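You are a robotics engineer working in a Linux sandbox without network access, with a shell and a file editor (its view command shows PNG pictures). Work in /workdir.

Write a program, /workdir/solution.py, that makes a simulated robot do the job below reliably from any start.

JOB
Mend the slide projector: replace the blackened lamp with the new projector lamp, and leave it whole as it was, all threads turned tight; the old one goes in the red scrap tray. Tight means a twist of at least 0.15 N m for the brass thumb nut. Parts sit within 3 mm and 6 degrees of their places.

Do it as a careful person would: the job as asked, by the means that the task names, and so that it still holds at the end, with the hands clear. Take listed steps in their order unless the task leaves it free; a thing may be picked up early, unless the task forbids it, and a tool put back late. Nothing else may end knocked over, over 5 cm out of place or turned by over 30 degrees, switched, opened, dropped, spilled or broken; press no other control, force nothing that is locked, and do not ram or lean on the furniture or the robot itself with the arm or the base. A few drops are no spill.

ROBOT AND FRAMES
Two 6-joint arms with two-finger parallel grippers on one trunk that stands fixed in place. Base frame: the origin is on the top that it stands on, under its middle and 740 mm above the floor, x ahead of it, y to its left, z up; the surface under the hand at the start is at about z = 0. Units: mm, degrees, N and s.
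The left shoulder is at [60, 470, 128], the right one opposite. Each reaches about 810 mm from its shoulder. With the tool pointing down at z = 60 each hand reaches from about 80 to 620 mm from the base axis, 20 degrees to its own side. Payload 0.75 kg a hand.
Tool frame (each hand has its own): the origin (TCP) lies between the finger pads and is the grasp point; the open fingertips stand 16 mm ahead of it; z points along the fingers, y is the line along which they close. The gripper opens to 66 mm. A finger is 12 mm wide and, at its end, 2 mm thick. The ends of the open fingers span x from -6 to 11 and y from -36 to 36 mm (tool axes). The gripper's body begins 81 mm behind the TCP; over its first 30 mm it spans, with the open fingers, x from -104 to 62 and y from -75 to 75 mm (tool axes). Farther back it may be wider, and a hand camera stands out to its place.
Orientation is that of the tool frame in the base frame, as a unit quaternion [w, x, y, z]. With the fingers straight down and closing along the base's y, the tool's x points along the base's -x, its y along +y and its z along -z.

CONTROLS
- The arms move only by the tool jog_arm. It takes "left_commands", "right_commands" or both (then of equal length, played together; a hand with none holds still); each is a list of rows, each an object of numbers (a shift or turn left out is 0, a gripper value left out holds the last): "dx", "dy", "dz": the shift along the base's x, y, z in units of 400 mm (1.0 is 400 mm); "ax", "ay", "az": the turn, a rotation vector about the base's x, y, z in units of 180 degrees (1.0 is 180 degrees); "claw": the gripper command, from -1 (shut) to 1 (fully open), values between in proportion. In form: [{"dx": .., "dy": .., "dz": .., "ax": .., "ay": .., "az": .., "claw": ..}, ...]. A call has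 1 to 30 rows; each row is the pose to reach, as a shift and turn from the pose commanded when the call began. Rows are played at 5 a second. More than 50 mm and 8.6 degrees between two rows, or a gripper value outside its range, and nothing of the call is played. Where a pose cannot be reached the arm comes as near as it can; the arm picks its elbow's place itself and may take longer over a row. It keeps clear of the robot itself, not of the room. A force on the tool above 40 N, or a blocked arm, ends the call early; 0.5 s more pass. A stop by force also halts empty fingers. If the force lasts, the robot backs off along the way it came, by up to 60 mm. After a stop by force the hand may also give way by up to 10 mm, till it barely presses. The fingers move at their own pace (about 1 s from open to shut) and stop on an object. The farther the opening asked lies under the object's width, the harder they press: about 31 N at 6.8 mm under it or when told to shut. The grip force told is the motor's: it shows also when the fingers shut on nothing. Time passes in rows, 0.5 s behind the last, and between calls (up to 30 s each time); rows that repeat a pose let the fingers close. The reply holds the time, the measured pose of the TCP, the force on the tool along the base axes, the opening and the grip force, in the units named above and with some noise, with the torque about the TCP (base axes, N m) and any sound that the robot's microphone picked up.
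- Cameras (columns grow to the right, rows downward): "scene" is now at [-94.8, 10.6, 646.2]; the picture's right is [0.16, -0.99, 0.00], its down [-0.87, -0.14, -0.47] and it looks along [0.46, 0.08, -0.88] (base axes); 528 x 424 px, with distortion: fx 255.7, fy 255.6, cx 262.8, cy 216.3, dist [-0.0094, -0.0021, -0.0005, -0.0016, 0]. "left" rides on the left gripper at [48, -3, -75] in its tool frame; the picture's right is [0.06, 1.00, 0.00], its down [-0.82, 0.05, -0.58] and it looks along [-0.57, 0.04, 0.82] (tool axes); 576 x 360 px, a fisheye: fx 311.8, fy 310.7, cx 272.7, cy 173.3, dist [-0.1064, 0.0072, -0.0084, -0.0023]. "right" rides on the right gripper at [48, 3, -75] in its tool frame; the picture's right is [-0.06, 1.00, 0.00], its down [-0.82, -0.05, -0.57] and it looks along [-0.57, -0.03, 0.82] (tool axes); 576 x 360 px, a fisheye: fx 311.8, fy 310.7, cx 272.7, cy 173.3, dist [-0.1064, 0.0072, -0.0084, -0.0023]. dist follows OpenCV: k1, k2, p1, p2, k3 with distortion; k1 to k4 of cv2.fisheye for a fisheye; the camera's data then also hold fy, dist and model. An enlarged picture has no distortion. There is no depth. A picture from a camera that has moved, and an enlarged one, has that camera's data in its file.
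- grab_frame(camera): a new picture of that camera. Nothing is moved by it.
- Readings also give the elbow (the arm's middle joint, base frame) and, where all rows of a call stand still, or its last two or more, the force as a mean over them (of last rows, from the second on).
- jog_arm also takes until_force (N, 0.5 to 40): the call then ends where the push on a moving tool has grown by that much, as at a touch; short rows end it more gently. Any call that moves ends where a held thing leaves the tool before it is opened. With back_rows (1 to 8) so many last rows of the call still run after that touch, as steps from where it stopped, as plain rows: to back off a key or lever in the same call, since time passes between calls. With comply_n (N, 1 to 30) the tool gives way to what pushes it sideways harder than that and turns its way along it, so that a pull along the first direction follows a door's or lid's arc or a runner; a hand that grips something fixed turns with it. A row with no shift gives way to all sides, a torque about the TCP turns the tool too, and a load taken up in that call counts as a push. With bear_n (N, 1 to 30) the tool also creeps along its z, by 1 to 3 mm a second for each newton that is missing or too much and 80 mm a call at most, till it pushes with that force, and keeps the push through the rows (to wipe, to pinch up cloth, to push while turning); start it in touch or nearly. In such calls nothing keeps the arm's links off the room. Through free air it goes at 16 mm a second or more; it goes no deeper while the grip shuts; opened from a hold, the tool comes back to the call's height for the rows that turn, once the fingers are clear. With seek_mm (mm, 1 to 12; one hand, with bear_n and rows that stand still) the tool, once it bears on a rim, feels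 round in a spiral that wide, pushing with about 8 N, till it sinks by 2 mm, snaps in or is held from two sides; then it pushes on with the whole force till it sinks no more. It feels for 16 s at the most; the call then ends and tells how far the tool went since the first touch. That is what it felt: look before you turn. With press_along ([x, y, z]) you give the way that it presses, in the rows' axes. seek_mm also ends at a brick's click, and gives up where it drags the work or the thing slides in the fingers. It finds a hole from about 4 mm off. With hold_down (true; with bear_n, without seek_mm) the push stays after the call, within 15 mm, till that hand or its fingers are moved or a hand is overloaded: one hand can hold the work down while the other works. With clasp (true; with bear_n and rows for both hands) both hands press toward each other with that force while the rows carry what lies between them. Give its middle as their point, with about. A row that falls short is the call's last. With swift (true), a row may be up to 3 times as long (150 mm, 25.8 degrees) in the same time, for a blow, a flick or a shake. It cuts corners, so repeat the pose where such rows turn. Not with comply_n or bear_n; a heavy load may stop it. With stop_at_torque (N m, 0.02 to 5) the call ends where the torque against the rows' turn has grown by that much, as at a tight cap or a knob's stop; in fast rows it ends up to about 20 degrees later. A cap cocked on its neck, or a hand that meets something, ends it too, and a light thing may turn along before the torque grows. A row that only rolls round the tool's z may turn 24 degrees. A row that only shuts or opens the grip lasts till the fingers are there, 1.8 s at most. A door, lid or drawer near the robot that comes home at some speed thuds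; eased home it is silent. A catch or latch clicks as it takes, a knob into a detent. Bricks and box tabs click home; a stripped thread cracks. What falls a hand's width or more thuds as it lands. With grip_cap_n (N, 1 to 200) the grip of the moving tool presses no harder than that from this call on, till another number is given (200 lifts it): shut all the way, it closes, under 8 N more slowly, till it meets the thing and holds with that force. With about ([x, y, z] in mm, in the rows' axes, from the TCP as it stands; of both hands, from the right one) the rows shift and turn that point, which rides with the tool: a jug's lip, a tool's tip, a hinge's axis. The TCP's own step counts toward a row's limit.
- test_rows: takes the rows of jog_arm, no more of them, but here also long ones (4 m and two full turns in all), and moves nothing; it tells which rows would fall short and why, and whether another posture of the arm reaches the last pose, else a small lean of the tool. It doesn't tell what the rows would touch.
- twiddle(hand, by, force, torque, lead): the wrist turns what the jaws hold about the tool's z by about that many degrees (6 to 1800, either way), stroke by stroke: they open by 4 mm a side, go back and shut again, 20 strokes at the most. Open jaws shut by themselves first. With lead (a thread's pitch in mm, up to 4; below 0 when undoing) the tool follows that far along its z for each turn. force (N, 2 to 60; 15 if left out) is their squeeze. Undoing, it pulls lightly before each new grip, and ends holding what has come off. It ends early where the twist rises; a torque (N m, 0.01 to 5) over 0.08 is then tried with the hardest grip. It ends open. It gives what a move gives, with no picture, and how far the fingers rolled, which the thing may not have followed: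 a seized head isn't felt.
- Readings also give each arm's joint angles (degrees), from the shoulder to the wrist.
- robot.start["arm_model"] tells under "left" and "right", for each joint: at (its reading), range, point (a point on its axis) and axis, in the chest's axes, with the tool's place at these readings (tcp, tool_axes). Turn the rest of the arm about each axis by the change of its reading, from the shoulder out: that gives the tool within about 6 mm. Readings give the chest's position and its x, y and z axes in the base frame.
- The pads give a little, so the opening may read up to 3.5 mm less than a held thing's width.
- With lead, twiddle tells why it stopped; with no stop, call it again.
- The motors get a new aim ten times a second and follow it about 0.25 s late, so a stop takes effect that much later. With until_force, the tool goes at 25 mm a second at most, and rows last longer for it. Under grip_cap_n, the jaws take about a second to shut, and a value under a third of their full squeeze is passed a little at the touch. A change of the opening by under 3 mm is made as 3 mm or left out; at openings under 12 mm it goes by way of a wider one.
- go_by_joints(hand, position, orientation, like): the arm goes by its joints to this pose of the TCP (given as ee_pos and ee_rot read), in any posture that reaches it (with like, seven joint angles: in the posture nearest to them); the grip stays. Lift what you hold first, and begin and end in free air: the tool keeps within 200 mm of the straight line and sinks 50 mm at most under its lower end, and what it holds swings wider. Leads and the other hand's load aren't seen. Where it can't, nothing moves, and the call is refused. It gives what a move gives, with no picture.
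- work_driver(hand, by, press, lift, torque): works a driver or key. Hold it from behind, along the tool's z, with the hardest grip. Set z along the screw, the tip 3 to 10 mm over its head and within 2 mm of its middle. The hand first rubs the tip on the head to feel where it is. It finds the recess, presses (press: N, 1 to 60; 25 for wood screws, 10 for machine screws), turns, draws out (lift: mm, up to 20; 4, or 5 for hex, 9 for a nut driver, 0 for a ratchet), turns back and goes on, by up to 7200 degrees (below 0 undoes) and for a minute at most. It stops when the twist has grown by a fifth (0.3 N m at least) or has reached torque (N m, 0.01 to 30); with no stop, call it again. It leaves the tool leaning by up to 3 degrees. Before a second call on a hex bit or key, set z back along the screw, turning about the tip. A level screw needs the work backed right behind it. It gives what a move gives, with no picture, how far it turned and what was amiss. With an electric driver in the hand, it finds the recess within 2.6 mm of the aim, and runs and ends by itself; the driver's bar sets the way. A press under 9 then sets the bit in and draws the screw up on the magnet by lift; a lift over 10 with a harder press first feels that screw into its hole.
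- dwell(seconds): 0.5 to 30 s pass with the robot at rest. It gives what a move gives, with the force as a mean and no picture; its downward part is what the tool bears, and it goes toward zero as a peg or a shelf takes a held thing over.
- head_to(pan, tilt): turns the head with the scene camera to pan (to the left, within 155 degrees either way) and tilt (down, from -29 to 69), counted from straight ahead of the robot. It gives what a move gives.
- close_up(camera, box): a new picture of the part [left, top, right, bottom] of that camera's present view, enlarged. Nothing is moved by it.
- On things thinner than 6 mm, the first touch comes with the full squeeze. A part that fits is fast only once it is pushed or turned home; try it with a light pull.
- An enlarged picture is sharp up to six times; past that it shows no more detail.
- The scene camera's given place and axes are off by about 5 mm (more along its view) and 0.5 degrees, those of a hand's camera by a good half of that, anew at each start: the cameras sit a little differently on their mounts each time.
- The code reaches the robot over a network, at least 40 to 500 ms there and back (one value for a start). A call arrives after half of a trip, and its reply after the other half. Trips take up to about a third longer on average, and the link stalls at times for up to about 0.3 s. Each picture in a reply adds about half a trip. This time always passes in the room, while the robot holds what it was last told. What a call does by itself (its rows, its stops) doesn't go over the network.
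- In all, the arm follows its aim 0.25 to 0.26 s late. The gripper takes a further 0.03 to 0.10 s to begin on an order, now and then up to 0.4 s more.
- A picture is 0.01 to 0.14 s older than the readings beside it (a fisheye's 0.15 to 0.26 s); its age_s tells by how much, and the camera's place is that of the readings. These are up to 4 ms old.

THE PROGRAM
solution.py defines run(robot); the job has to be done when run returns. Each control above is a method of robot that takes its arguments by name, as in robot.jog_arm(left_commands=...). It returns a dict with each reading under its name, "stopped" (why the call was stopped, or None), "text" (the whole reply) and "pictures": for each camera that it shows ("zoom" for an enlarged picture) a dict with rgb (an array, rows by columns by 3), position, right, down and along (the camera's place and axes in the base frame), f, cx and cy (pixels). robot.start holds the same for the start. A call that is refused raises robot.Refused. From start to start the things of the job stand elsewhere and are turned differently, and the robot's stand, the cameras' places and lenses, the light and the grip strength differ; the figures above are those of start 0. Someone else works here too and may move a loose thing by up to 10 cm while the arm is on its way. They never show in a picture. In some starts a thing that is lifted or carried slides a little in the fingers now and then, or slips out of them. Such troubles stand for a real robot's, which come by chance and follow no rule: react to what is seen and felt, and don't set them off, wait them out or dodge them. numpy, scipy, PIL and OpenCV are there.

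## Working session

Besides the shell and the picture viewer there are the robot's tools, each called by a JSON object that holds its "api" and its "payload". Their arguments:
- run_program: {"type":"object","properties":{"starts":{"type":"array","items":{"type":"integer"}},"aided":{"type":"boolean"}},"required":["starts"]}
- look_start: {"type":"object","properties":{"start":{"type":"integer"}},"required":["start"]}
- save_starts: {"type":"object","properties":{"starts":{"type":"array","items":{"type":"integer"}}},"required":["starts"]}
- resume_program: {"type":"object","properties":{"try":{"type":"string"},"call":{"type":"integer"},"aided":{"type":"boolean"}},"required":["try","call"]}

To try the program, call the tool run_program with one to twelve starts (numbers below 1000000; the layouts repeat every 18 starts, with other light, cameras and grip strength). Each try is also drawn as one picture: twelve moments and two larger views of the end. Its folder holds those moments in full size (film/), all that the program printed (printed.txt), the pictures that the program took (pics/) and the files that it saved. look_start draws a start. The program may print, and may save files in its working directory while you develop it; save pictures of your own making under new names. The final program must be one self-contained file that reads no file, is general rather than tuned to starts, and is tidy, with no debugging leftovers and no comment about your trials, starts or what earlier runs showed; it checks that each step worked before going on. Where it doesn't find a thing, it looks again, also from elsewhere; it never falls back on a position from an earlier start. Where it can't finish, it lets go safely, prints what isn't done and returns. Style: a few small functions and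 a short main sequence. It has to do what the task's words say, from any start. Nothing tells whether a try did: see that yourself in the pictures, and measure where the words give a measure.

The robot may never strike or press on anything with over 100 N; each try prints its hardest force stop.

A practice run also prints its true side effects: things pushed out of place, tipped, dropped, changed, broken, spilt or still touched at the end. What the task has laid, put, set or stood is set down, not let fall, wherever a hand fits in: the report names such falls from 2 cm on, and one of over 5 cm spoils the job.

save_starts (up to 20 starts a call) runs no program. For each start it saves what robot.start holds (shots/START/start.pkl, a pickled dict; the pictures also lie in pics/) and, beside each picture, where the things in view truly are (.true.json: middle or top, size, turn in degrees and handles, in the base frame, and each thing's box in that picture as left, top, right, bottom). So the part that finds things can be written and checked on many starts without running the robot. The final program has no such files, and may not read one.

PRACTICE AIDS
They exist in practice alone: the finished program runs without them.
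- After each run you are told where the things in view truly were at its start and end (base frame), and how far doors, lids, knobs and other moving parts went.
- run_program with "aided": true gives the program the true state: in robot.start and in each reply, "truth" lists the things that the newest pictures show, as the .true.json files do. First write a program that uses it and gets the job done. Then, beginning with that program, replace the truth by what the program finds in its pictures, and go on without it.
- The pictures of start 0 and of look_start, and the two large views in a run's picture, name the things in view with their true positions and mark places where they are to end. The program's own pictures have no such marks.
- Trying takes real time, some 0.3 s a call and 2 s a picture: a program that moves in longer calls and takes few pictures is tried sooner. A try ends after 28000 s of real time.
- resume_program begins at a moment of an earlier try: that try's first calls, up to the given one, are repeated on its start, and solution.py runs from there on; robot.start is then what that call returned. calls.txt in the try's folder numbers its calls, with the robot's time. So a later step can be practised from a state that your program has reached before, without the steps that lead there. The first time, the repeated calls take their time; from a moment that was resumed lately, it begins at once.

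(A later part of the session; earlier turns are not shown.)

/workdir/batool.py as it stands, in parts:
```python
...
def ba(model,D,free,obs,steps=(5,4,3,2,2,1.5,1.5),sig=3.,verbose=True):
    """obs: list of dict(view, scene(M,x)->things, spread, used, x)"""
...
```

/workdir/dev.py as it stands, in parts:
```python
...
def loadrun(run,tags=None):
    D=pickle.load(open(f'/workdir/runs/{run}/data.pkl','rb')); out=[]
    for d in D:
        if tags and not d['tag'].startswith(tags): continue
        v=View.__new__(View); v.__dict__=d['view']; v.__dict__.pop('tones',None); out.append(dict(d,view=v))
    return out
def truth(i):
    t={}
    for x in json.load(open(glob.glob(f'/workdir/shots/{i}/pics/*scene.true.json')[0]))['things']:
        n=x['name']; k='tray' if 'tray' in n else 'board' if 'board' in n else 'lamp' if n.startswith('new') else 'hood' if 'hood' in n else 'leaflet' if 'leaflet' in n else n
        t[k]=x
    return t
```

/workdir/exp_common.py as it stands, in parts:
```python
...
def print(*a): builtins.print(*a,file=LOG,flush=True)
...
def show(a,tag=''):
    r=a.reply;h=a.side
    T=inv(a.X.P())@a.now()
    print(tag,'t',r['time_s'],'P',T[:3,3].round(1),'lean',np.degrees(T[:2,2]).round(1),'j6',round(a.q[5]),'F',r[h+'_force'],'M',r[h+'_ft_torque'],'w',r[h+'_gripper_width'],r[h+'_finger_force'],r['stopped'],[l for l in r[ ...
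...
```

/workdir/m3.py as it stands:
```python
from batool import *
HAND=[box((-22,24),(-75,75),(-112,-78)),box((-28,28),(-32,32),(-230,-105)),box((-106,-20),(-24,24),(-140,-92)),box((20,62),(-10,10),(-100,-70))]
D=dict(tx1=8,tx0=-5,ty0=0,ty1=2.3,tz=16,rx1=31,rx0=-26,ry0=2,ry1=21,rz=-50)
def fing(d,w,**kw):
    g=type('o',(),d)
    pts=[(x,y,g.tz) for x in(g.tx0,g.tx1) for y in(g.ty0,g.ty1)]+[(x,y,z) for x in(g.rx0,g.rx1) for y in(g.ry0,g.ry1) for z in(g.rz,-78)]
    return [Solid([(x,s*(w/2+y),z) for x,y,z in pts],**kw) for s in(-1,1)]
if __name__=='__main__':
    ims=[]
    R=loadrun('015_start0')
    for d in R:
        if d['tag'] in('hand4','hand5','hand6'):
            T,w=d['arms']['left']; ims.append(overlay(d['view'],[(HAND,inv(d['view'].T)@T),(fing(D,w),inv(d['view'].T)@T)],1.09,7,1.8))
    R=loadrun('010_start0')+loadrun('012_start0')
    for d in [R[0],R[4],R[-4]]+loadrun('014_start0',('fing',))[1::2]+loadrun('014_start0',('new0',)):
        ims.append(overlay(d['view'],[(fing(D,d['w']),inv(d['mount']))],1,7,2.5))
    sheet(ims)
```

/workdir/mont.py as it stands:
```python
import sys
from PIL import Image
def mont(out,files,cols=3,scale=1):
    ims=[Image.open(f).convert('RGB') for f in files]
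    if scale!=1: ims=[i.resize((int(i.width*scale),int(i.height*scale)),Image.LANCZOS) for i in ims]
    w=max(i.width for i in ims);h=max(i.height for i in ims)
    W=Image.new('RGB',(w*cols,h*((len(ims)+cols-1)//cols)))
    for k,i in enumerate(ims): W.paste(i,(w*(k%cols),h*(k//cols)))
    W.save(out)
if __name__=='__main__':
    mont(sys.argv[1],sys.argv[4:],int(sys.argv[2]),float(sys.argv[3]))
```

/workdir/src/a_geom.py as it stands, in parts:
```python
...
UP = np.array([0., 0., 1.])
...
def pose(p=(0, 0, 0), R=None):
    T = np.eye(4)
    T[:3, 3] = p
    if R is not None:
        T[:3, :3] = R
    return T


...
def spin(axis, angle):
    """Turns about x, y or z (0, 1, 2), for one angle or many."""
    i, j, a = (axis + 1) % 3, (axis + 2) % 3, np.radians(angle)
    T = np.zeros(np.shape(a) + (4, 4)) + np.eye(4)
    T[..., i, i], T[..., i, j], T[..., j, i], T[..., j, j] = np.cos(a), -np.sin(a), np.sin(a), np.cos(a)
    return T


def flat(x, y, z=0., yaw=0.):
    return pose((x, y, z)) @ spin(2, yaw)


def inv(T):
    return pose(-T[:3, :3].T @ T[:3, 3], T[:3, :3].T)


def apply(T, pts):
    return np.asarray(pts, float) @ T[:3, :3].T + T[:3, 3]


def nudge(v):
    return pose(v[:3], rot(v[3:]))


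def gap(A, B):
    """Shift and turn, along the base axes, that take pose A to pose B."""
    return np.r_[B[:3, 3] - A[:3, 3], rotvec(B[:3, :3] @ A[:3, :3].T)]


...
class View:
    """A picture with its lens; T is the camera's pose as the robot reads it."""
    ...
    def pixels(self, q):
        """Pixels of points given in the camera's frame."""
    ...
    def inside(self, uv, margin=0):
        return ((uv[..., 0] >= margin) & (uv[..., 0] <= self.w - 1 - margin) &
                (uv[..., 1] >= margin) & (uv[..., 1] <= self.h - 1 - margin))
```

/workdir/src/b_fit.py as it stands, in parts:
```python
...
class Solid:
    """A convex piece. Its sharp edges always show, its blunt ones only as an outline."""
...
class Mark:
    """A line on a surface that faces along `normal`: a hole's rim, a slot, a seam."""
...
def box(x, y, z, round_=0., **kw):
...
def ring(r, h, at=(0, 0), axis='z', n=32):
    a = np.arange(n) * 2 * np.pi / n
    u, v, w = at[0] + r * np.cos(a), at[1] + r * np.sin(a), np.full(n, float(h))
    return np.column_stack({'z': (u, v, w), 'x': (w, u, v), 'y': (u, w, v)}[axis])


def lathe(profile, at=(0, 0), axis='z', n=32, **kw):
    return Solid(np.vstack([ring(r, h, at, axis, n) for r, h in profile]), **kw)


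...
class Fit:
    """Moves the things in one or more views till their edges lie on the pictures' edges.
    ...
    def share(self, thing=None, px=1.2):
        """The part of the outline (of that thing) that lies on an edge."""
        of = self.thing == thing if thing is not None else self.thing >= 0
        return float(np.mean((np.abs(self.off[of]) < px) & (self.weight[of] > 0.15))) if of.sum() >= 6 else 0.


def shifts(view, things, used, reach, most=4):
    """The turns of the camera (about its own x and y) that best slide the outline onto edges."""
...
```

View /workdir/pics/a.png

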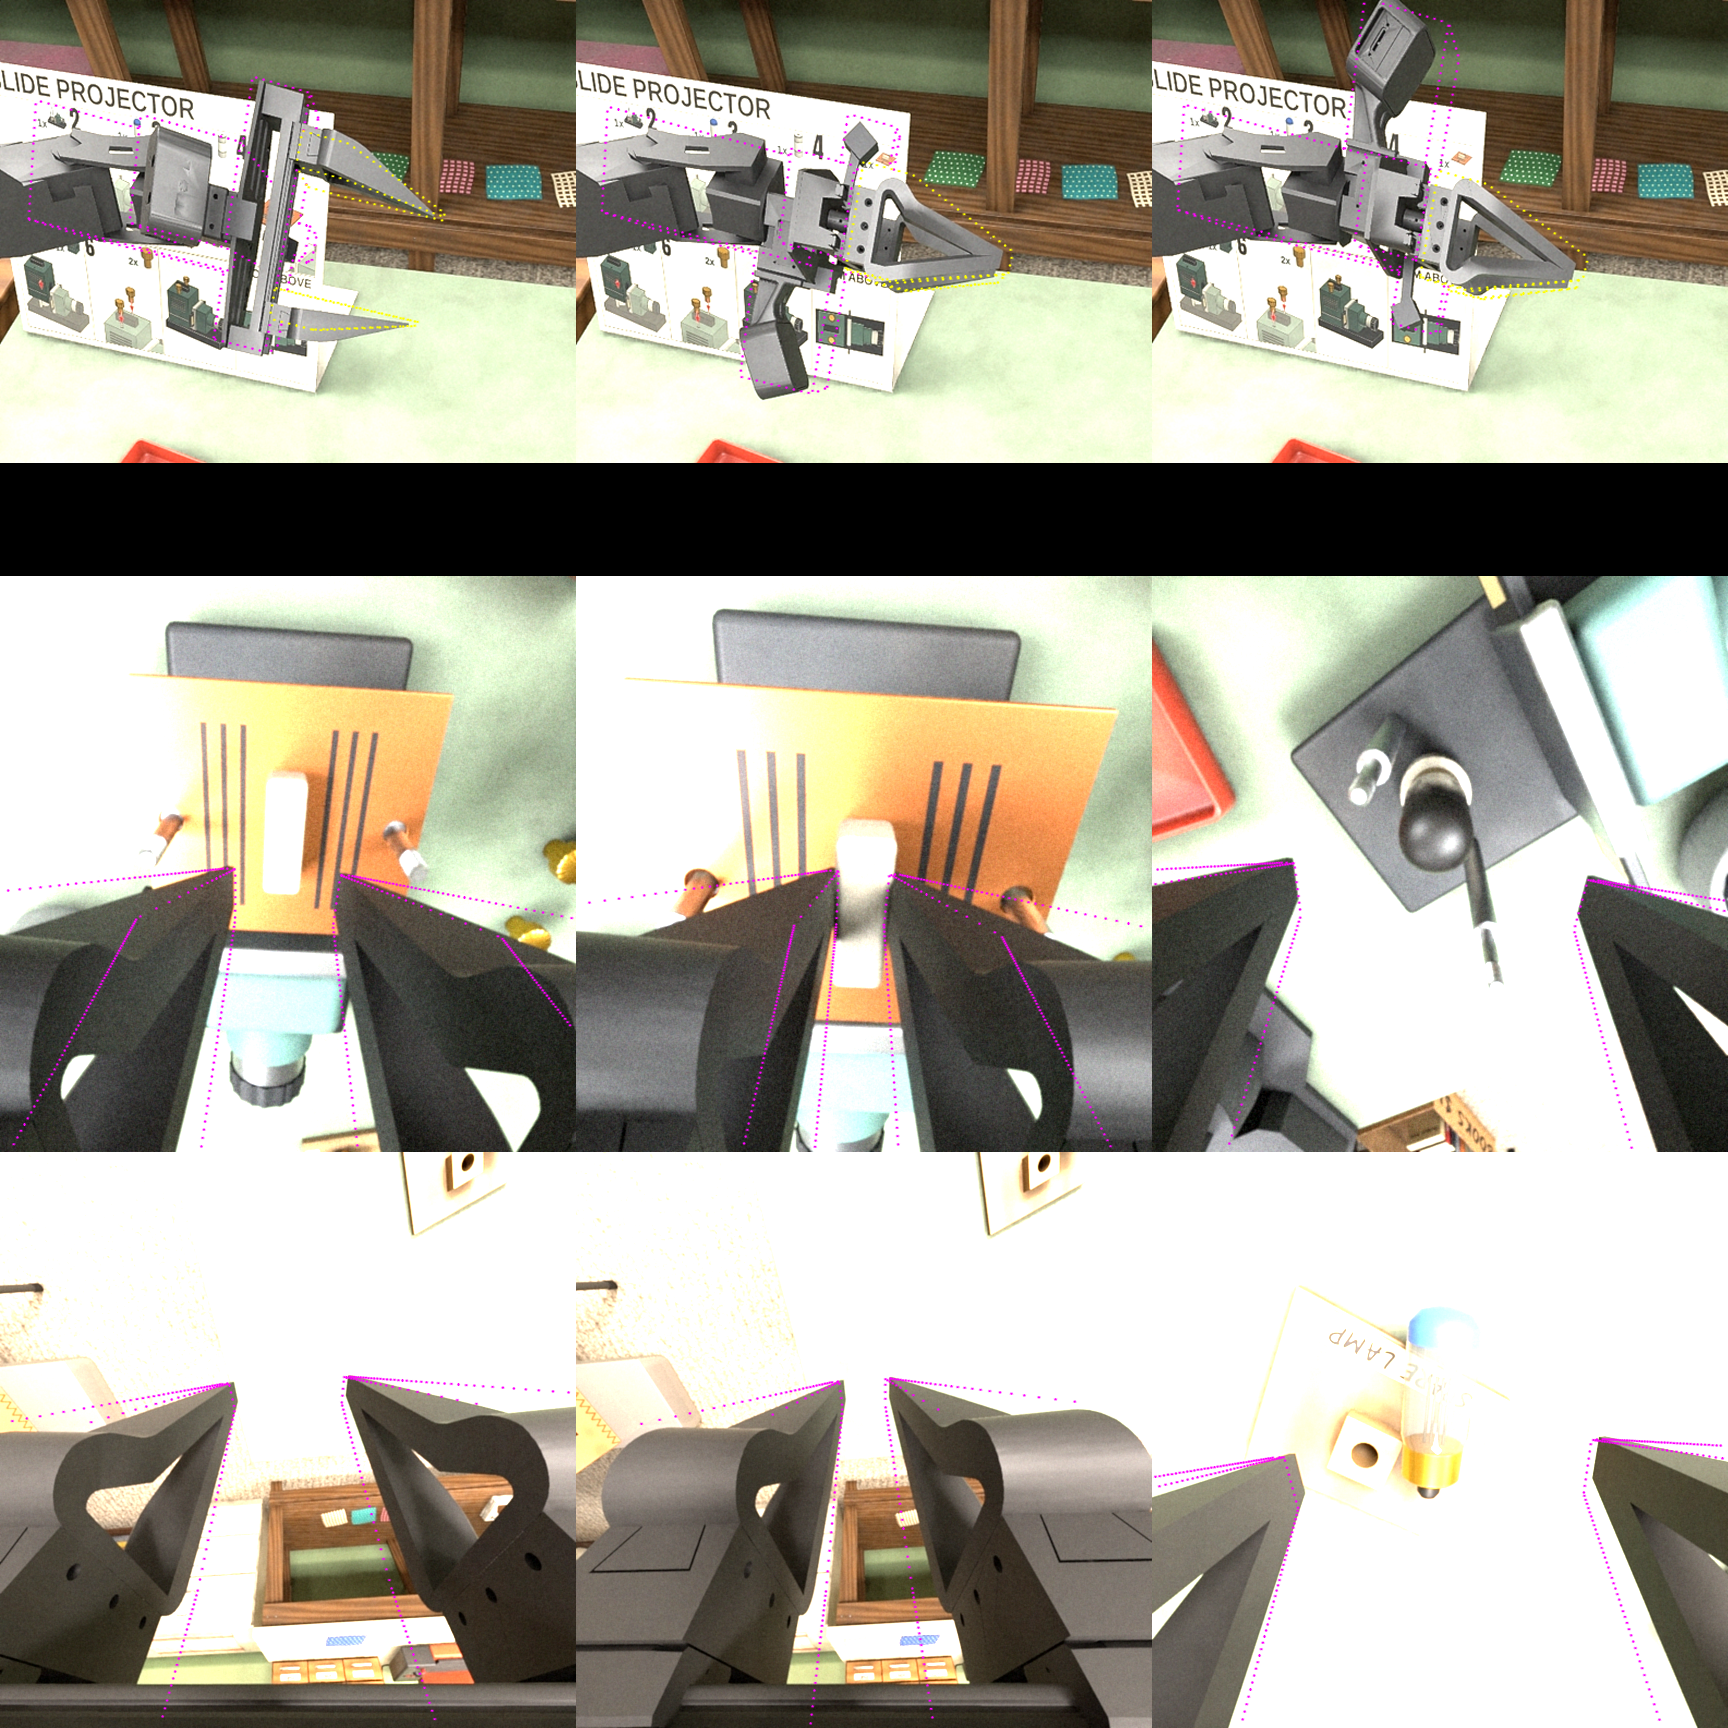

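```bash
cd /workdir && cat > ba4.py <<'E'
from m3 import *
D=dict(tx1=8,tx0=-4,ty0=0,ty1=2.3,tz=16,rx1=26,rx0=-24,ry0=8,ry1=26,rz=-50)
def model(d):
    g=type('o',(),d)
    pts=np.array([(x,y,g.tz) for x in(g.tx0,g.tx1) for y in(g.ty0,g.ty1)]+[(x,y,g.rz) for x in(g.rx0,g.rx1) for y in(g.ry0,g.ry1)])
    return [[Solid(pts*(1,s,1),sharp=100)] for s in(-1,1)]
R=loadrun('014_start0',('tray','cal'))+loadrun('010_start0',('b0','b1','bput','bgrip'))+loadrun('011_start0',('bput',))+loadrun('012_start0',('cput','old0','old5','cgrip'))+loadrun('013_start0',('oup',))[-3:-2]+loadrun('009_start0',('baf0','baf2','baf5'))
M0=R[8]['mount']; print(M0, [np.round(gap(M0,d['mount']),1).tolist() for d in R[8::4]])
obs=[dict(view=d['view'],scene=lambda M,x,d=d:[(M[i],inv(M0@nudge(x))@pose((0,s*d['w']/2,0))) for i,s in((0,-1),(1,1))],spread=[.15]*3+[.05]*3,used=[0,1],x=np.zeros(6),min=.05) for d in R]
D=ba(model,D,[k for k in D if k!='rz'],obs,steps=(14,10,8,6,5,4,3,2,2,1.5,1.5),sig=5)
print([round(o['fit'].share(),2) for o in obs])
show(model,D,obs,[0,9,10,12,13,15],gain=1.8)
E
python3 ba4.py
```

```text
[[  0.06  -0.82  -0.57  47.39]
 [  1.     0.05   0.04  -4.16]
 [ -0.    -0.58   0.82 -79.25]
 [  0.     0.     0.     1.  ]] [[0.0, 0.0, 0.0, 0.0, 0.0, 0.0], [-0.0, 0.0, 0.2, 0.1, -0.1, 0.0], [0.3, -0.0, 0.7, 0.0, -0.1, 0.0], [0.3, -0.0, -0.6, 0.1, -0.1, 0.0]]
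14 0.282 6.59
10 0.644 6.07
8 0.849 3.06
6 0.908 1.0
5 0.923 0.27
4 0.93 0.34
3 0.938 0.32
2 0.942 0.24
2 0.939 0.29
1.5 0.94 0.21
1.5 0.94 0.32
tx1=8.74(0.11) tx0=-0.94(0.12) ty0=1.77(0.22) ty1=0.01(0.06) tz=15.78(0.20) rx1=24.12(0.06) rx0=-24.71(0.21) ry0=6.51(0.09) ry1=23.11(0.15)
[0.97, 0.97, 0.94, 0.98, 1.0, 1.0, 1.0, 0.95, 0.99, 0.81, 0.88, 0.72, 0.97, 0.95, 0.78, 1.0, 1.0, 1.0, 0.87, 0.98, 0.96, 0.97]
```

View /workdir/pics/a.png

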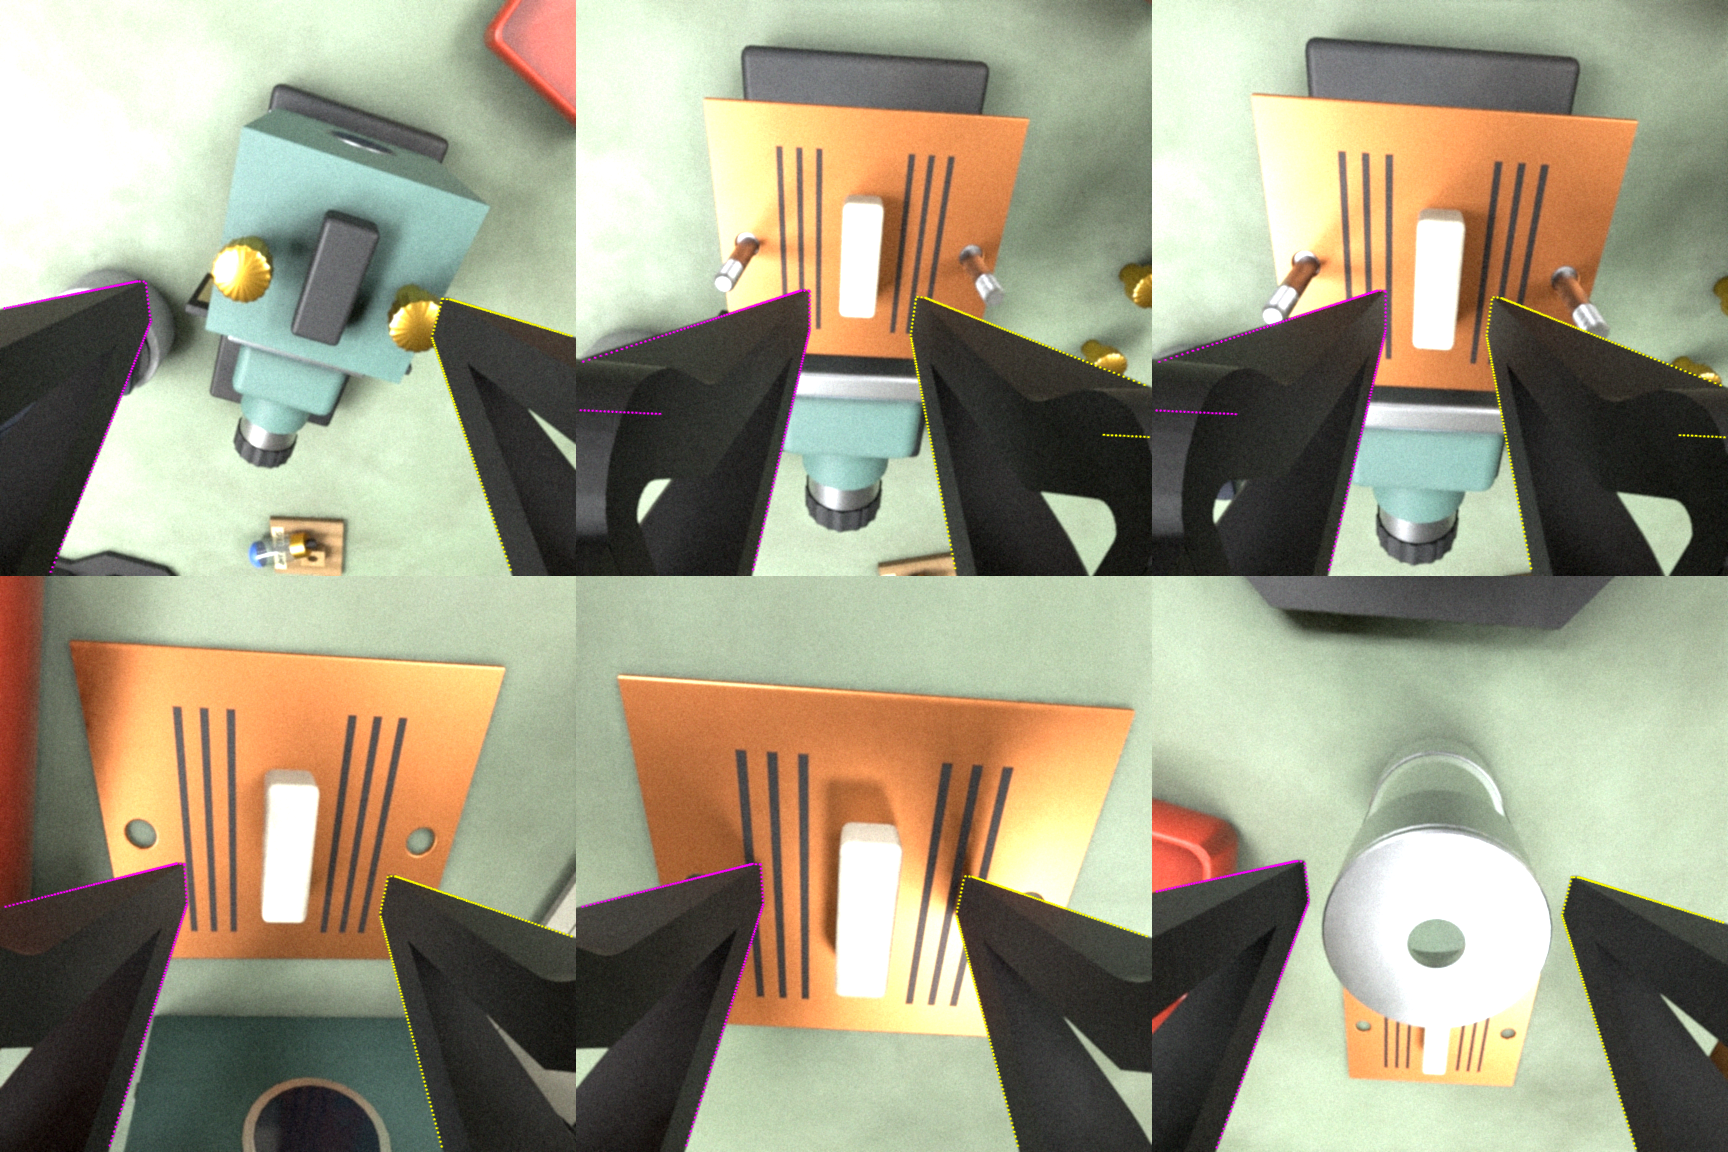

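```bash
cd /workdir; cat > ba5.py <<'E'
from batool import *
D=dict(pr=6,pc=2.5,pt=4,b0=9,b1=25,br=14,gr=16,g0=32,d0=72,r1=14,z1=80,r2=9,z2=85,top=87,bh=8,kx=13,ky=13,kz=21,hr=6.5,ox=0,oy=0,lx=-22,ly=-28,lz=24,la=21,lt=0)
def model(d):
    g=type('o',(),d)
    lamp=[lathe([(g.pt,0),(g.pr,g.pc),(g.pr,g.b0)],n=16),lathe([(g.br,g.b0),(g.br,g.b1)]),lathe([(g.br,g.b1),(g.gr,g.g0),(g.gr,g.d0)],hides=False),lathe([(g.gr,g.d0),(g.r1,g.z1),(g.r2,g.z2),(1,g.top)])]
    T=flat(g.lx,g.ly,g.lz,g.la+YAW)@spin(1,90+g.lt)@pose((0,0,-43.5))
    lamp=[Solid(apply(T,s.pts),hides=s.hides) if 0 else s for s in lamp]
    for s in lamp:
        p=apply(T,s.pts); n=Solid(p,hides=s.hides); s.__dict__=n.__dict__
    board=[box((-55,55),(-45,45),(0,g.bh)),box((g.ox-g.kx,g.ox+g.kx),(g.oy-g.ky,g.oy+g.ky),(g.bh,g.kz)),Mark(ring(g.hr,g.kz,(g.ox,g.oy)),UP)]
    return board,lamp
YAW=-90+0
R=loadrun('014_start0',('new',))
B=flat(268,-240,0,-69)
from m3 import fing
FD=dict(tx1=9.5,tx0=-2,ty0=-.7,ty1=2.5,tz=16.5,rx1=25,rx0=-25.5,ry0=5.5,ry1=24,rz=-50)
obs=[]
for d in R:
    C=d.get('cam',d['view'].T)
    obs.append(dict(view=d['view'],scene=lambda M,x,C=C,d=d:[(m,inv(C@nudge(x))@B) for m in M]+([(fing(FD,d['w'],shows=False),inv(d['mount']))] if 'w' in d else []),spread=[15]*3+[4]*3,used=[0,1],x=np.zeros(6)))
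import sys
YAW=float(sys.argv[1])
for o in obs:
    M=model(D); sc=lambda x:[o['scene'](M,x)]
    best=max((Fit([o['view']],sc,o['spread'],o['used'],x=np.r_[0,0,0,sh],steps=(14,12,10,8,6,4,3,2)) for sh in shifts(o['view'],sc(np.zeros(6))[0],[0,1],90)),key=lambda f:f.share()); o['x']=best.x; print(best.x,best.share())
if len(sys.argv)>2: D=ba(model,D,list(D),obs,steps=(6,5,4,3,2,2,1.5,1.5),sig=2)
show(model,D,obs,[1,2,3,4,5,8],gain=1)
E
python3 ba5.py -90
```

```text
[ 0.71  8.36 -2.76  1.85 -0.65  3.07] 0.6342592592592593
[ 0.12  6.57 -3.31  1.57 -0.61  3.5 ] 0.5437616387337058
[-7.98  3.56 -2.78 -0.73  1.12  4.42] 0.5180265654648957
[-10.54  -7.69  -2.63  -3.92   0.42   4.03] 0.4584717607973422
[-2.06  0.86 -2.03 -1.74 -1.68  3.83] 0.522887323943662
[ 2.16  3.35 -3.9   1.39 -2.83  2.24] 0.565843621399177
[ 3.79  2.97 -2.6   1.53 -2.91  2.3 ] 0.5590828924162258
[ 6.86 -6.16 -2.74 -1.95 -4.65  1.32] 0.5884476534296029
[ -5.64 -11.82  14.67  -0.53   0.86  -0.14] 0.6194029850746269
```

View /workdir/pics/a.png

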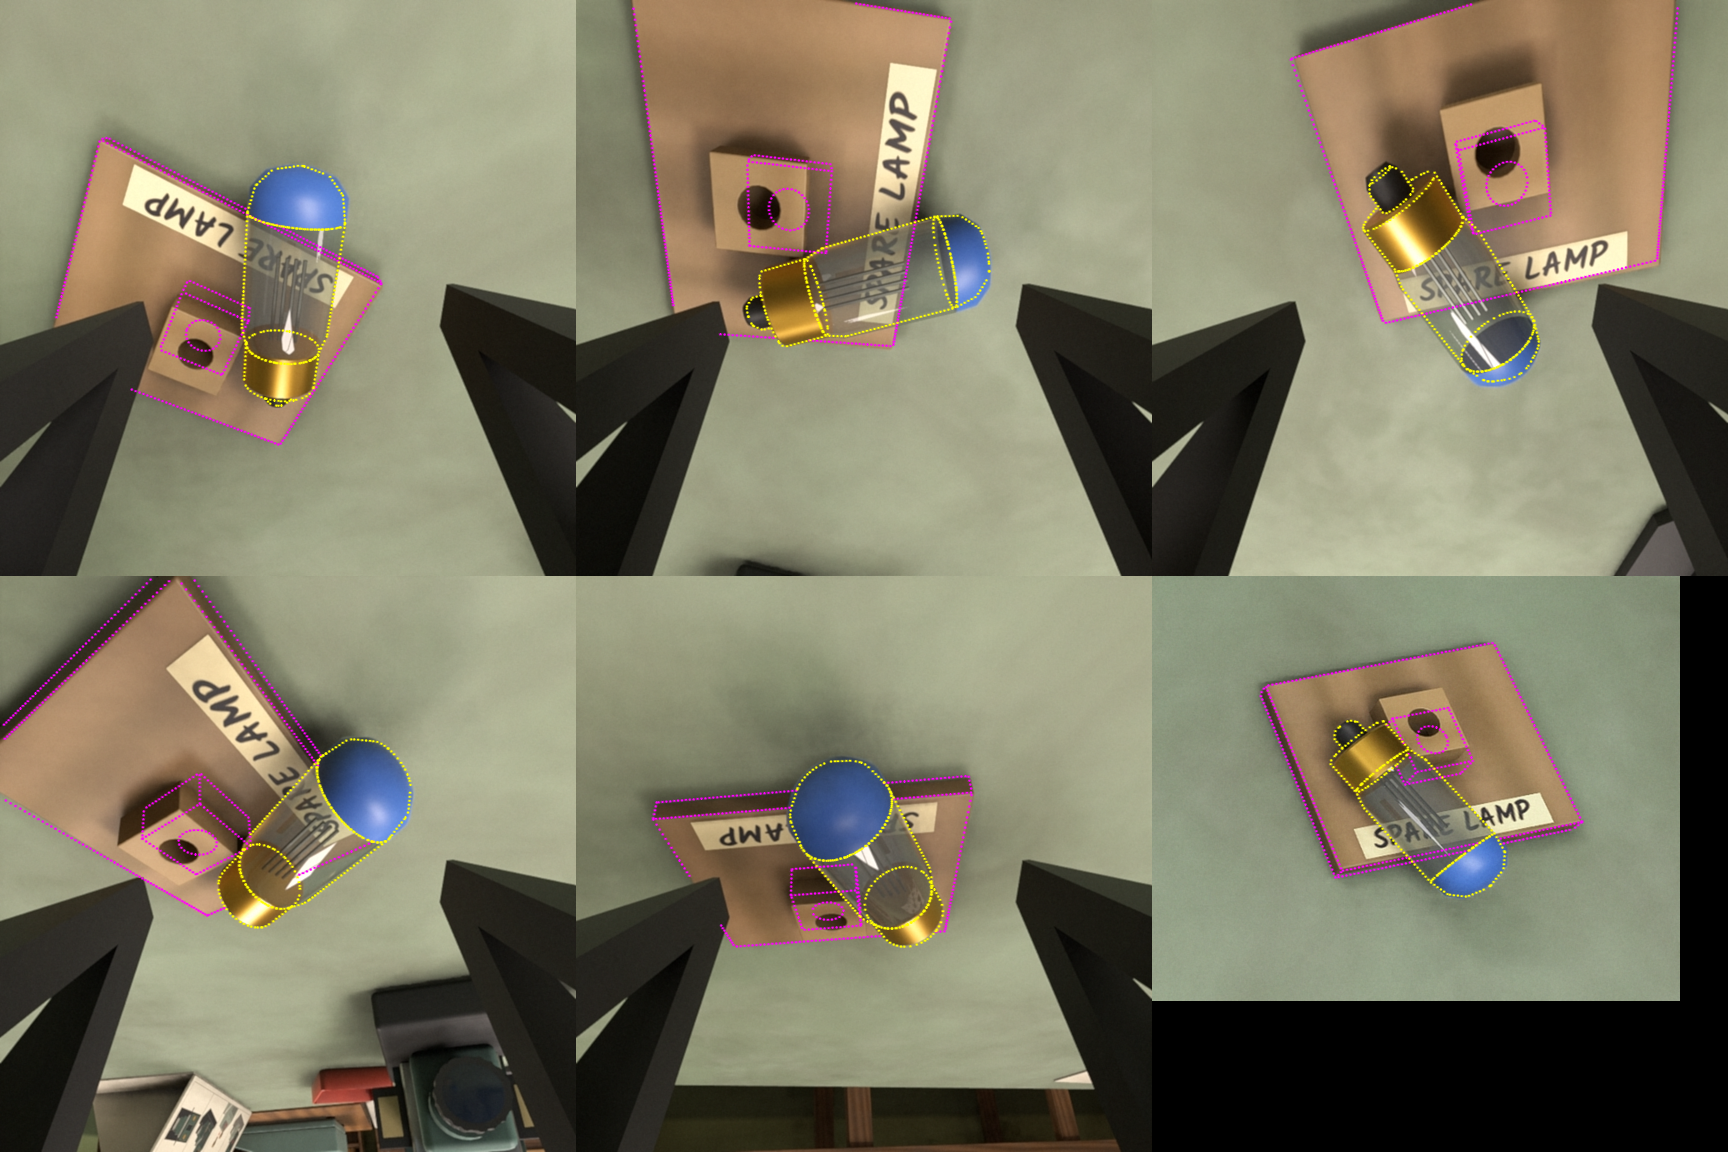

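```bash
cd /workdir && sed -i 's/kx=13,ky=13/kx=15,ky=15/; s/oy=0,lx/oy=10,lx/' ba5.py && python3 ba5.py -90 1 | tail -2; cp pics/a.png pics/b.png; cat > ba6.py <<'E'
from batool import *
from m3 import fing
FD=dict(tx1=9.5,tx0=-2,ty0=-.7,ty1=2.5,tz=16.5,rx1=25,rx0=-25.5,ry0=5.5,ry1=24,rz=-50)
D=dict(x1=65,y1=50,x0=64,y0=49,r=8,w=3)
def rr(x,y,r,z):
    return np.array([(sx*(x-r)+r*np.cos(a),sy*(y-r)+r*np.sin(a),z) for k,(sx,sy) in enumerate(((1,1),(-1,1),(-1,-1),(1,-1))) for a in np.radians(k*90+np.arange(5)*22.5)])
def model(d):
    g=type('o',(),d)
    return [[Solid(np.vstack([rr(g.x0,g.y0,g.r,0),rr(g.x1,g.y1,g.r,29.5)]),sharp=100),Mark(rr(g.x1-g.w,g.y1-g.w,g.r-g.w,30),UP)]]
R=loadrun('014_start0',('tray',))
B=flat(260,330,0,-104)
obs=[dict(view=d['view'],scene=lambda M,x,d=d:[(m,inv(d['cam']@nudge(x))@B) for m in M]+[(fing(FD,d['w'],shows=False),inv(d['mount']))],spread=[3]*3+[.5]*3,used=[0],x=np.zeros(6)) for d in R]
D=ba(model,D,list(D),obs,steps=(10,8,6,5,4,3,2,2,1.5,1.5),sig=2)
print([o['x'] for o in obs])
show(model,D,obs,[0,1,2],gain=1)
E
python3 ba6.py | tail -3; python3 mont.py pics/a.png 1 0.9 pics/a.png
```

```text
1.5 0.91 0.1
pr=5.8(0.12) pc=2.78(0.45) pt=3.84(0.29) b0=11.79(0.18) b1=27.97(0.17) br=14.38(0.06) gr=16.02(0.04) g0=32.25(0.59) d0=73.15(0.18) r1=15.26(0.16) z1=80.3(0.36) r2=10.79(0.31) z2=85.22(0.27) top=87.77(0.25) bh=7.19(0.15) kx=14.76(0.05) ky=14.8(0.05) kz=20.37(0.18) hr=6.71(0.06) ox=0.06(0.07) oy=8.09(0.07) lx=-21.43(0.10) ly=-28.28(0.16) lz=23.77(0.18) la=21.07(0.08) lt=-0.22(0.14)
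1.5 0.902 0.06
x1=65.3(0.42) y1=50.36(0.32) x0=65.46(0.53) y0=47.13(0.44) r=8.85(0.31) w=2.93(0.06)
[array([ 0.68,  0.5 ,  0.56, -0.07,  0.03, -0.19]), array([-0.16,  0.96,  0.67,  0.07, -0.02, -0.25]), array([ 0.09,  0.93,  0.65, -0.02, -0.03, -0.2 ]), array([ 0.67, -2.98, -1.99, -0.14,  0.17, -0.31])]
```

View /workdir/pics/a.png

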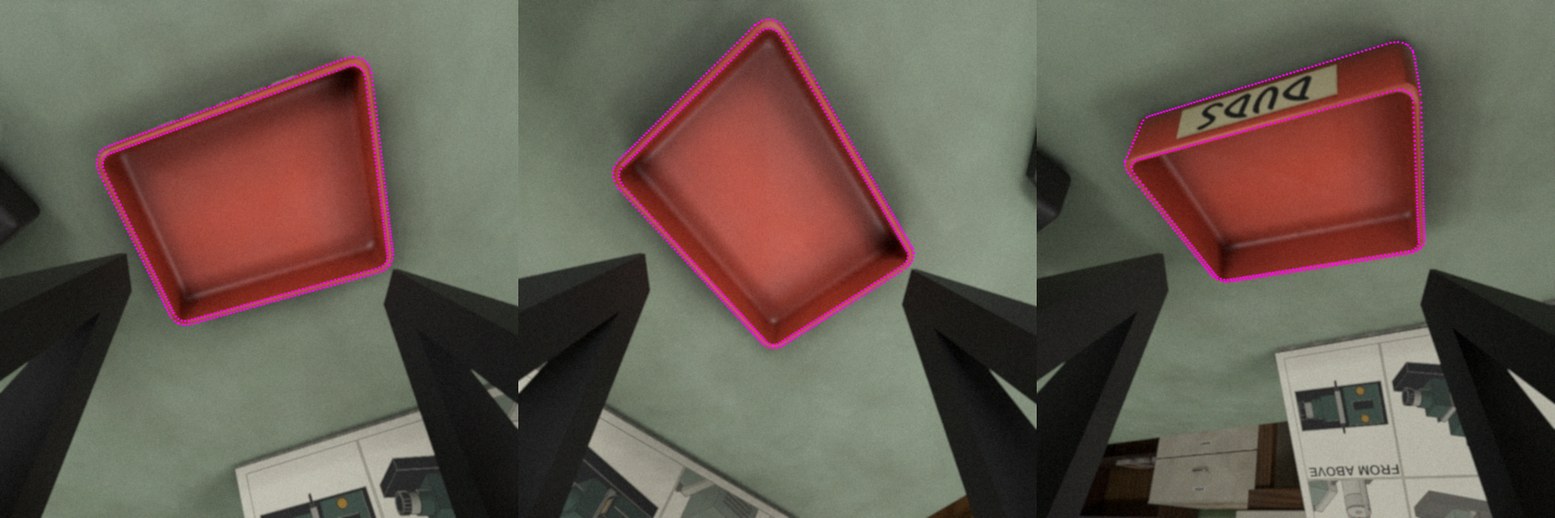

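```bash
cd /workdir
cat > c1.py <<'E'
from dev import *
def ch(v,p,r=1):
    uv=v.pixels(apply(inv(v.T),p)).round().astype(int); im=np.log(cv2.GaussianBlur(v.rgb.astype(np.float32),(0,0),1)+4)
    return im,uv
for i in range(18):
    S=pickle.load(open(f'shots/{i}/start.pkl','rb')); v=View(S['pictures']['scene']); t=truth(i)
    im=np.log(cv2.GaussianBlur(v.rgb.astype(np.float32),(0,0),.8)+4); U=im[...,0]-im[...,1]; V=im[...,2]-im[...,1]; L=im[...,1]
    P=flat(*t['hood']['centre'][:2],0,t['hood']['yaw'])
    def at(p,pick=None,r=4):
        u,w=v.pixels(apply(inv(v.T),p)).round().astype(int); s=np.s_[w-r:w+r+1,u-r:u+r+1]
        if pick is None: return np.array([np.median(a[s]) for a in(U,V,L)])
        k=np.argmax(pick(U[s],V[s])); return np.array([a[s].ravel()[k] for a in(U,V,L)])
    g=np.stack(np.meshgrid(np.arange(0,400,10),np.arange(-400,400,10),[0]),-1).reshape(-1,3); uv=v.pixels(apply(inv(v.T),g)).round().astype(int); uv=uv[v.inside(uv)]
    T=np.array([np.median(a[uv[:,1],uv[:,0]]) for a in(U,V,L)])
    r=t.get('tray',t.get('scrap')); l=t['lamp']
    print(i,'tab',T,'teal',at(apply(P,(-38,25,162)),lambda u,v:-u)-T,'nut',at(apply(P,(0,38,190)),lambda u,v:-v)-T,'red',at(np.r_[r.get('centre',r.get('top'))[:2],4])-T,'blue',at(l['centre'],lambda u,v:v,16)-T,'wood',at(np.r_[t['board']['centre'][:2],8],None,10)-T)
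E
python3 c1.py
```

```text
0 tab [-0.07 -0.16  4.98] teal [-0.14  0.1  -0.08] nut [ 0.3  -0.75 -0.16] red [ 0.73  0.03 -0.31] blue [-0.26  0.61 -0.15] wood [ 0.27 -0.18 -0.26]
1 tab [-0.07 -0.16  5.02] teal [-0.15  0.09 -0.11] nut [ 0.22 -1.04 -1.14] red [ 0.72  0.02 -0.3 ] blue [-0.24  0.58 -0.31] wood [ 0.26 -0.17 -0.12]
2 tab [ 0.05 -0.2   5.12] teal [-0.13  0.09 -0.09] nut [ 0.24 -0.94 -0.8 ] red [ 0.66  0.01 -0.27] blue [-0.24  0.61 -0.29] wood [ 0.24 -0.15 -0.18]
3 tab [-0.05 -0.14  4.92] teal [-0.16  0.09 -0.1 ] nut [ 0.35 -0.94 -0.6 ] red [ 0.81 -0.02 -0.29] blue [-0.28  0.65 -0.36] wood [ 0.25 -0.15 -0.21]
4 tab [-0.04 -0.14  5.07] teal [-0.15  0.04 -0.47] nut [ 0.35 -0.9  -0.56] red [ 0.79 -0.01 -0.38] blue [-0.22  0.62 -0.77] wood [ 0.24 -0.13 -0.27]
5 tab [-0.02 -0.18  5.11] teal [-0.15  0.08 -0.16] nut [ 0.18 -0.78 -0.8 ] red [ 0.78 -0.01 -0.4 ] blue [-0.24  0.55 -0.19] wood [ 0.25 -0.16 -0.1 ]
6 tab [-0.04 -0.19  5.01] teal [-0.15  0.09 -0.15] nut [ 0.24 -1.27 -1.13] red [ 0.78  0.   -0.39] blue [-0.25  0.61 -0.45] wood [ 0.27 -0.17 -0.18]
7 tab [ 0.   -0.2   5.01] teal [-0.15  0.09 -0.15] nut [ 0.28 -0.89 -0.71] red [ 0.77 -0.01 -0.34] blue [-0.2   0.54 -0.38] wood [ 0.26 -0.16 -0.16]
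8 tab [-0.04 -0.19  5.01] teal [-0.07  0.08  0.03] nut [ 0.23 -1.07 -0.81] red [ 0.68  0.02 -0.28] blue [-0.07  0.38 -0.02] wood [ 0.24 -0.15 -0.08]
9 tab [-0.05 -0.16  5.04] teal [-0.19  0.05 -0.67] nut [ 0.24 -0.99 -0.96] red [ 0.82 -0.04 -0.42] blue [-0.23  0.59 -0.55] wood [ 0.23 -0.13 -0.17]
10 tab [-0.09 -0.15  5.04] teal [-0.13  0.09 -0.08] nut [ 0.25 -0.86 -0.66] red [ 0.78 -0.02 -0.38] blue [-0.17  0.46 -0.18] wood [ 0.21 -0.05 -0.05]
11 tab [-0.06 -0.16  5.  ] teal [-0.18  0.04 -0.51] nut [ 0.35 -0.93 -0.53] red [ 0.65  0.02 -0.19] blue [-0.32  0.64 -0.59] wood [ 0.24 -0.14 -0.09]
12 tab [-0.01 -0.17  5.11] teal [-0.12  0.09 -0.12] nut [ 0.27 -0.76 -0.09] red [ 0.79 -0.03 -0.48] blue [-0.19  0.53 -0.63] wood [ 0.23 -0.11 -0.35]
13 tab [-0.07 -0.13  5.06] teal [-0.15  0.06 -0.31] nut [ 0.33 -0.94 -0.45] red [ 0.77 -0.01 -0.38] blue [-0.24  0.57 -0.55] wood [ 0.23 -0.13 -0.08]
14 tab [-0.07 -0.11  5.  ] teal [-0.17  0.07 -0.21] nut [ 0.24 -0.98 -0.8 ] red [ 0.75 -0.01 -0.4 ] blue [-0.27  0.65 -0.52] wood [ 0.23 -0.12 -0.06]
15 tab [-0.04 -0.17  5.07] teal [-0.14  0.09 -0.11] nut [ 0.24 -1.1  -0.97] red [ 0.68  0.03 -0.31] blue [-0.3   0.65 -0.38] wood [ 0.2  -0.07 -0.39]
16 tab [-0.04 -0.19  4.88] teal [-0.18  0.09 -0.09] nut [ 0.36 -1.04 -0.56] red [ 0.79 -0.02 -0.3 ] blue [-0.27  0.63 -0.47] wood [ 0.26 -0.18 -0.13]
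17 tab [-0.06 -0.18  4.98] teal [-0.11  0.1  -0.04] nut [ 0.18 -0.92 -1.04] red [ 0.73  0.02 -0.29] blue [-0.21  0.55 -0.29] wood [ 0.27 -0.18 -0.15]
```

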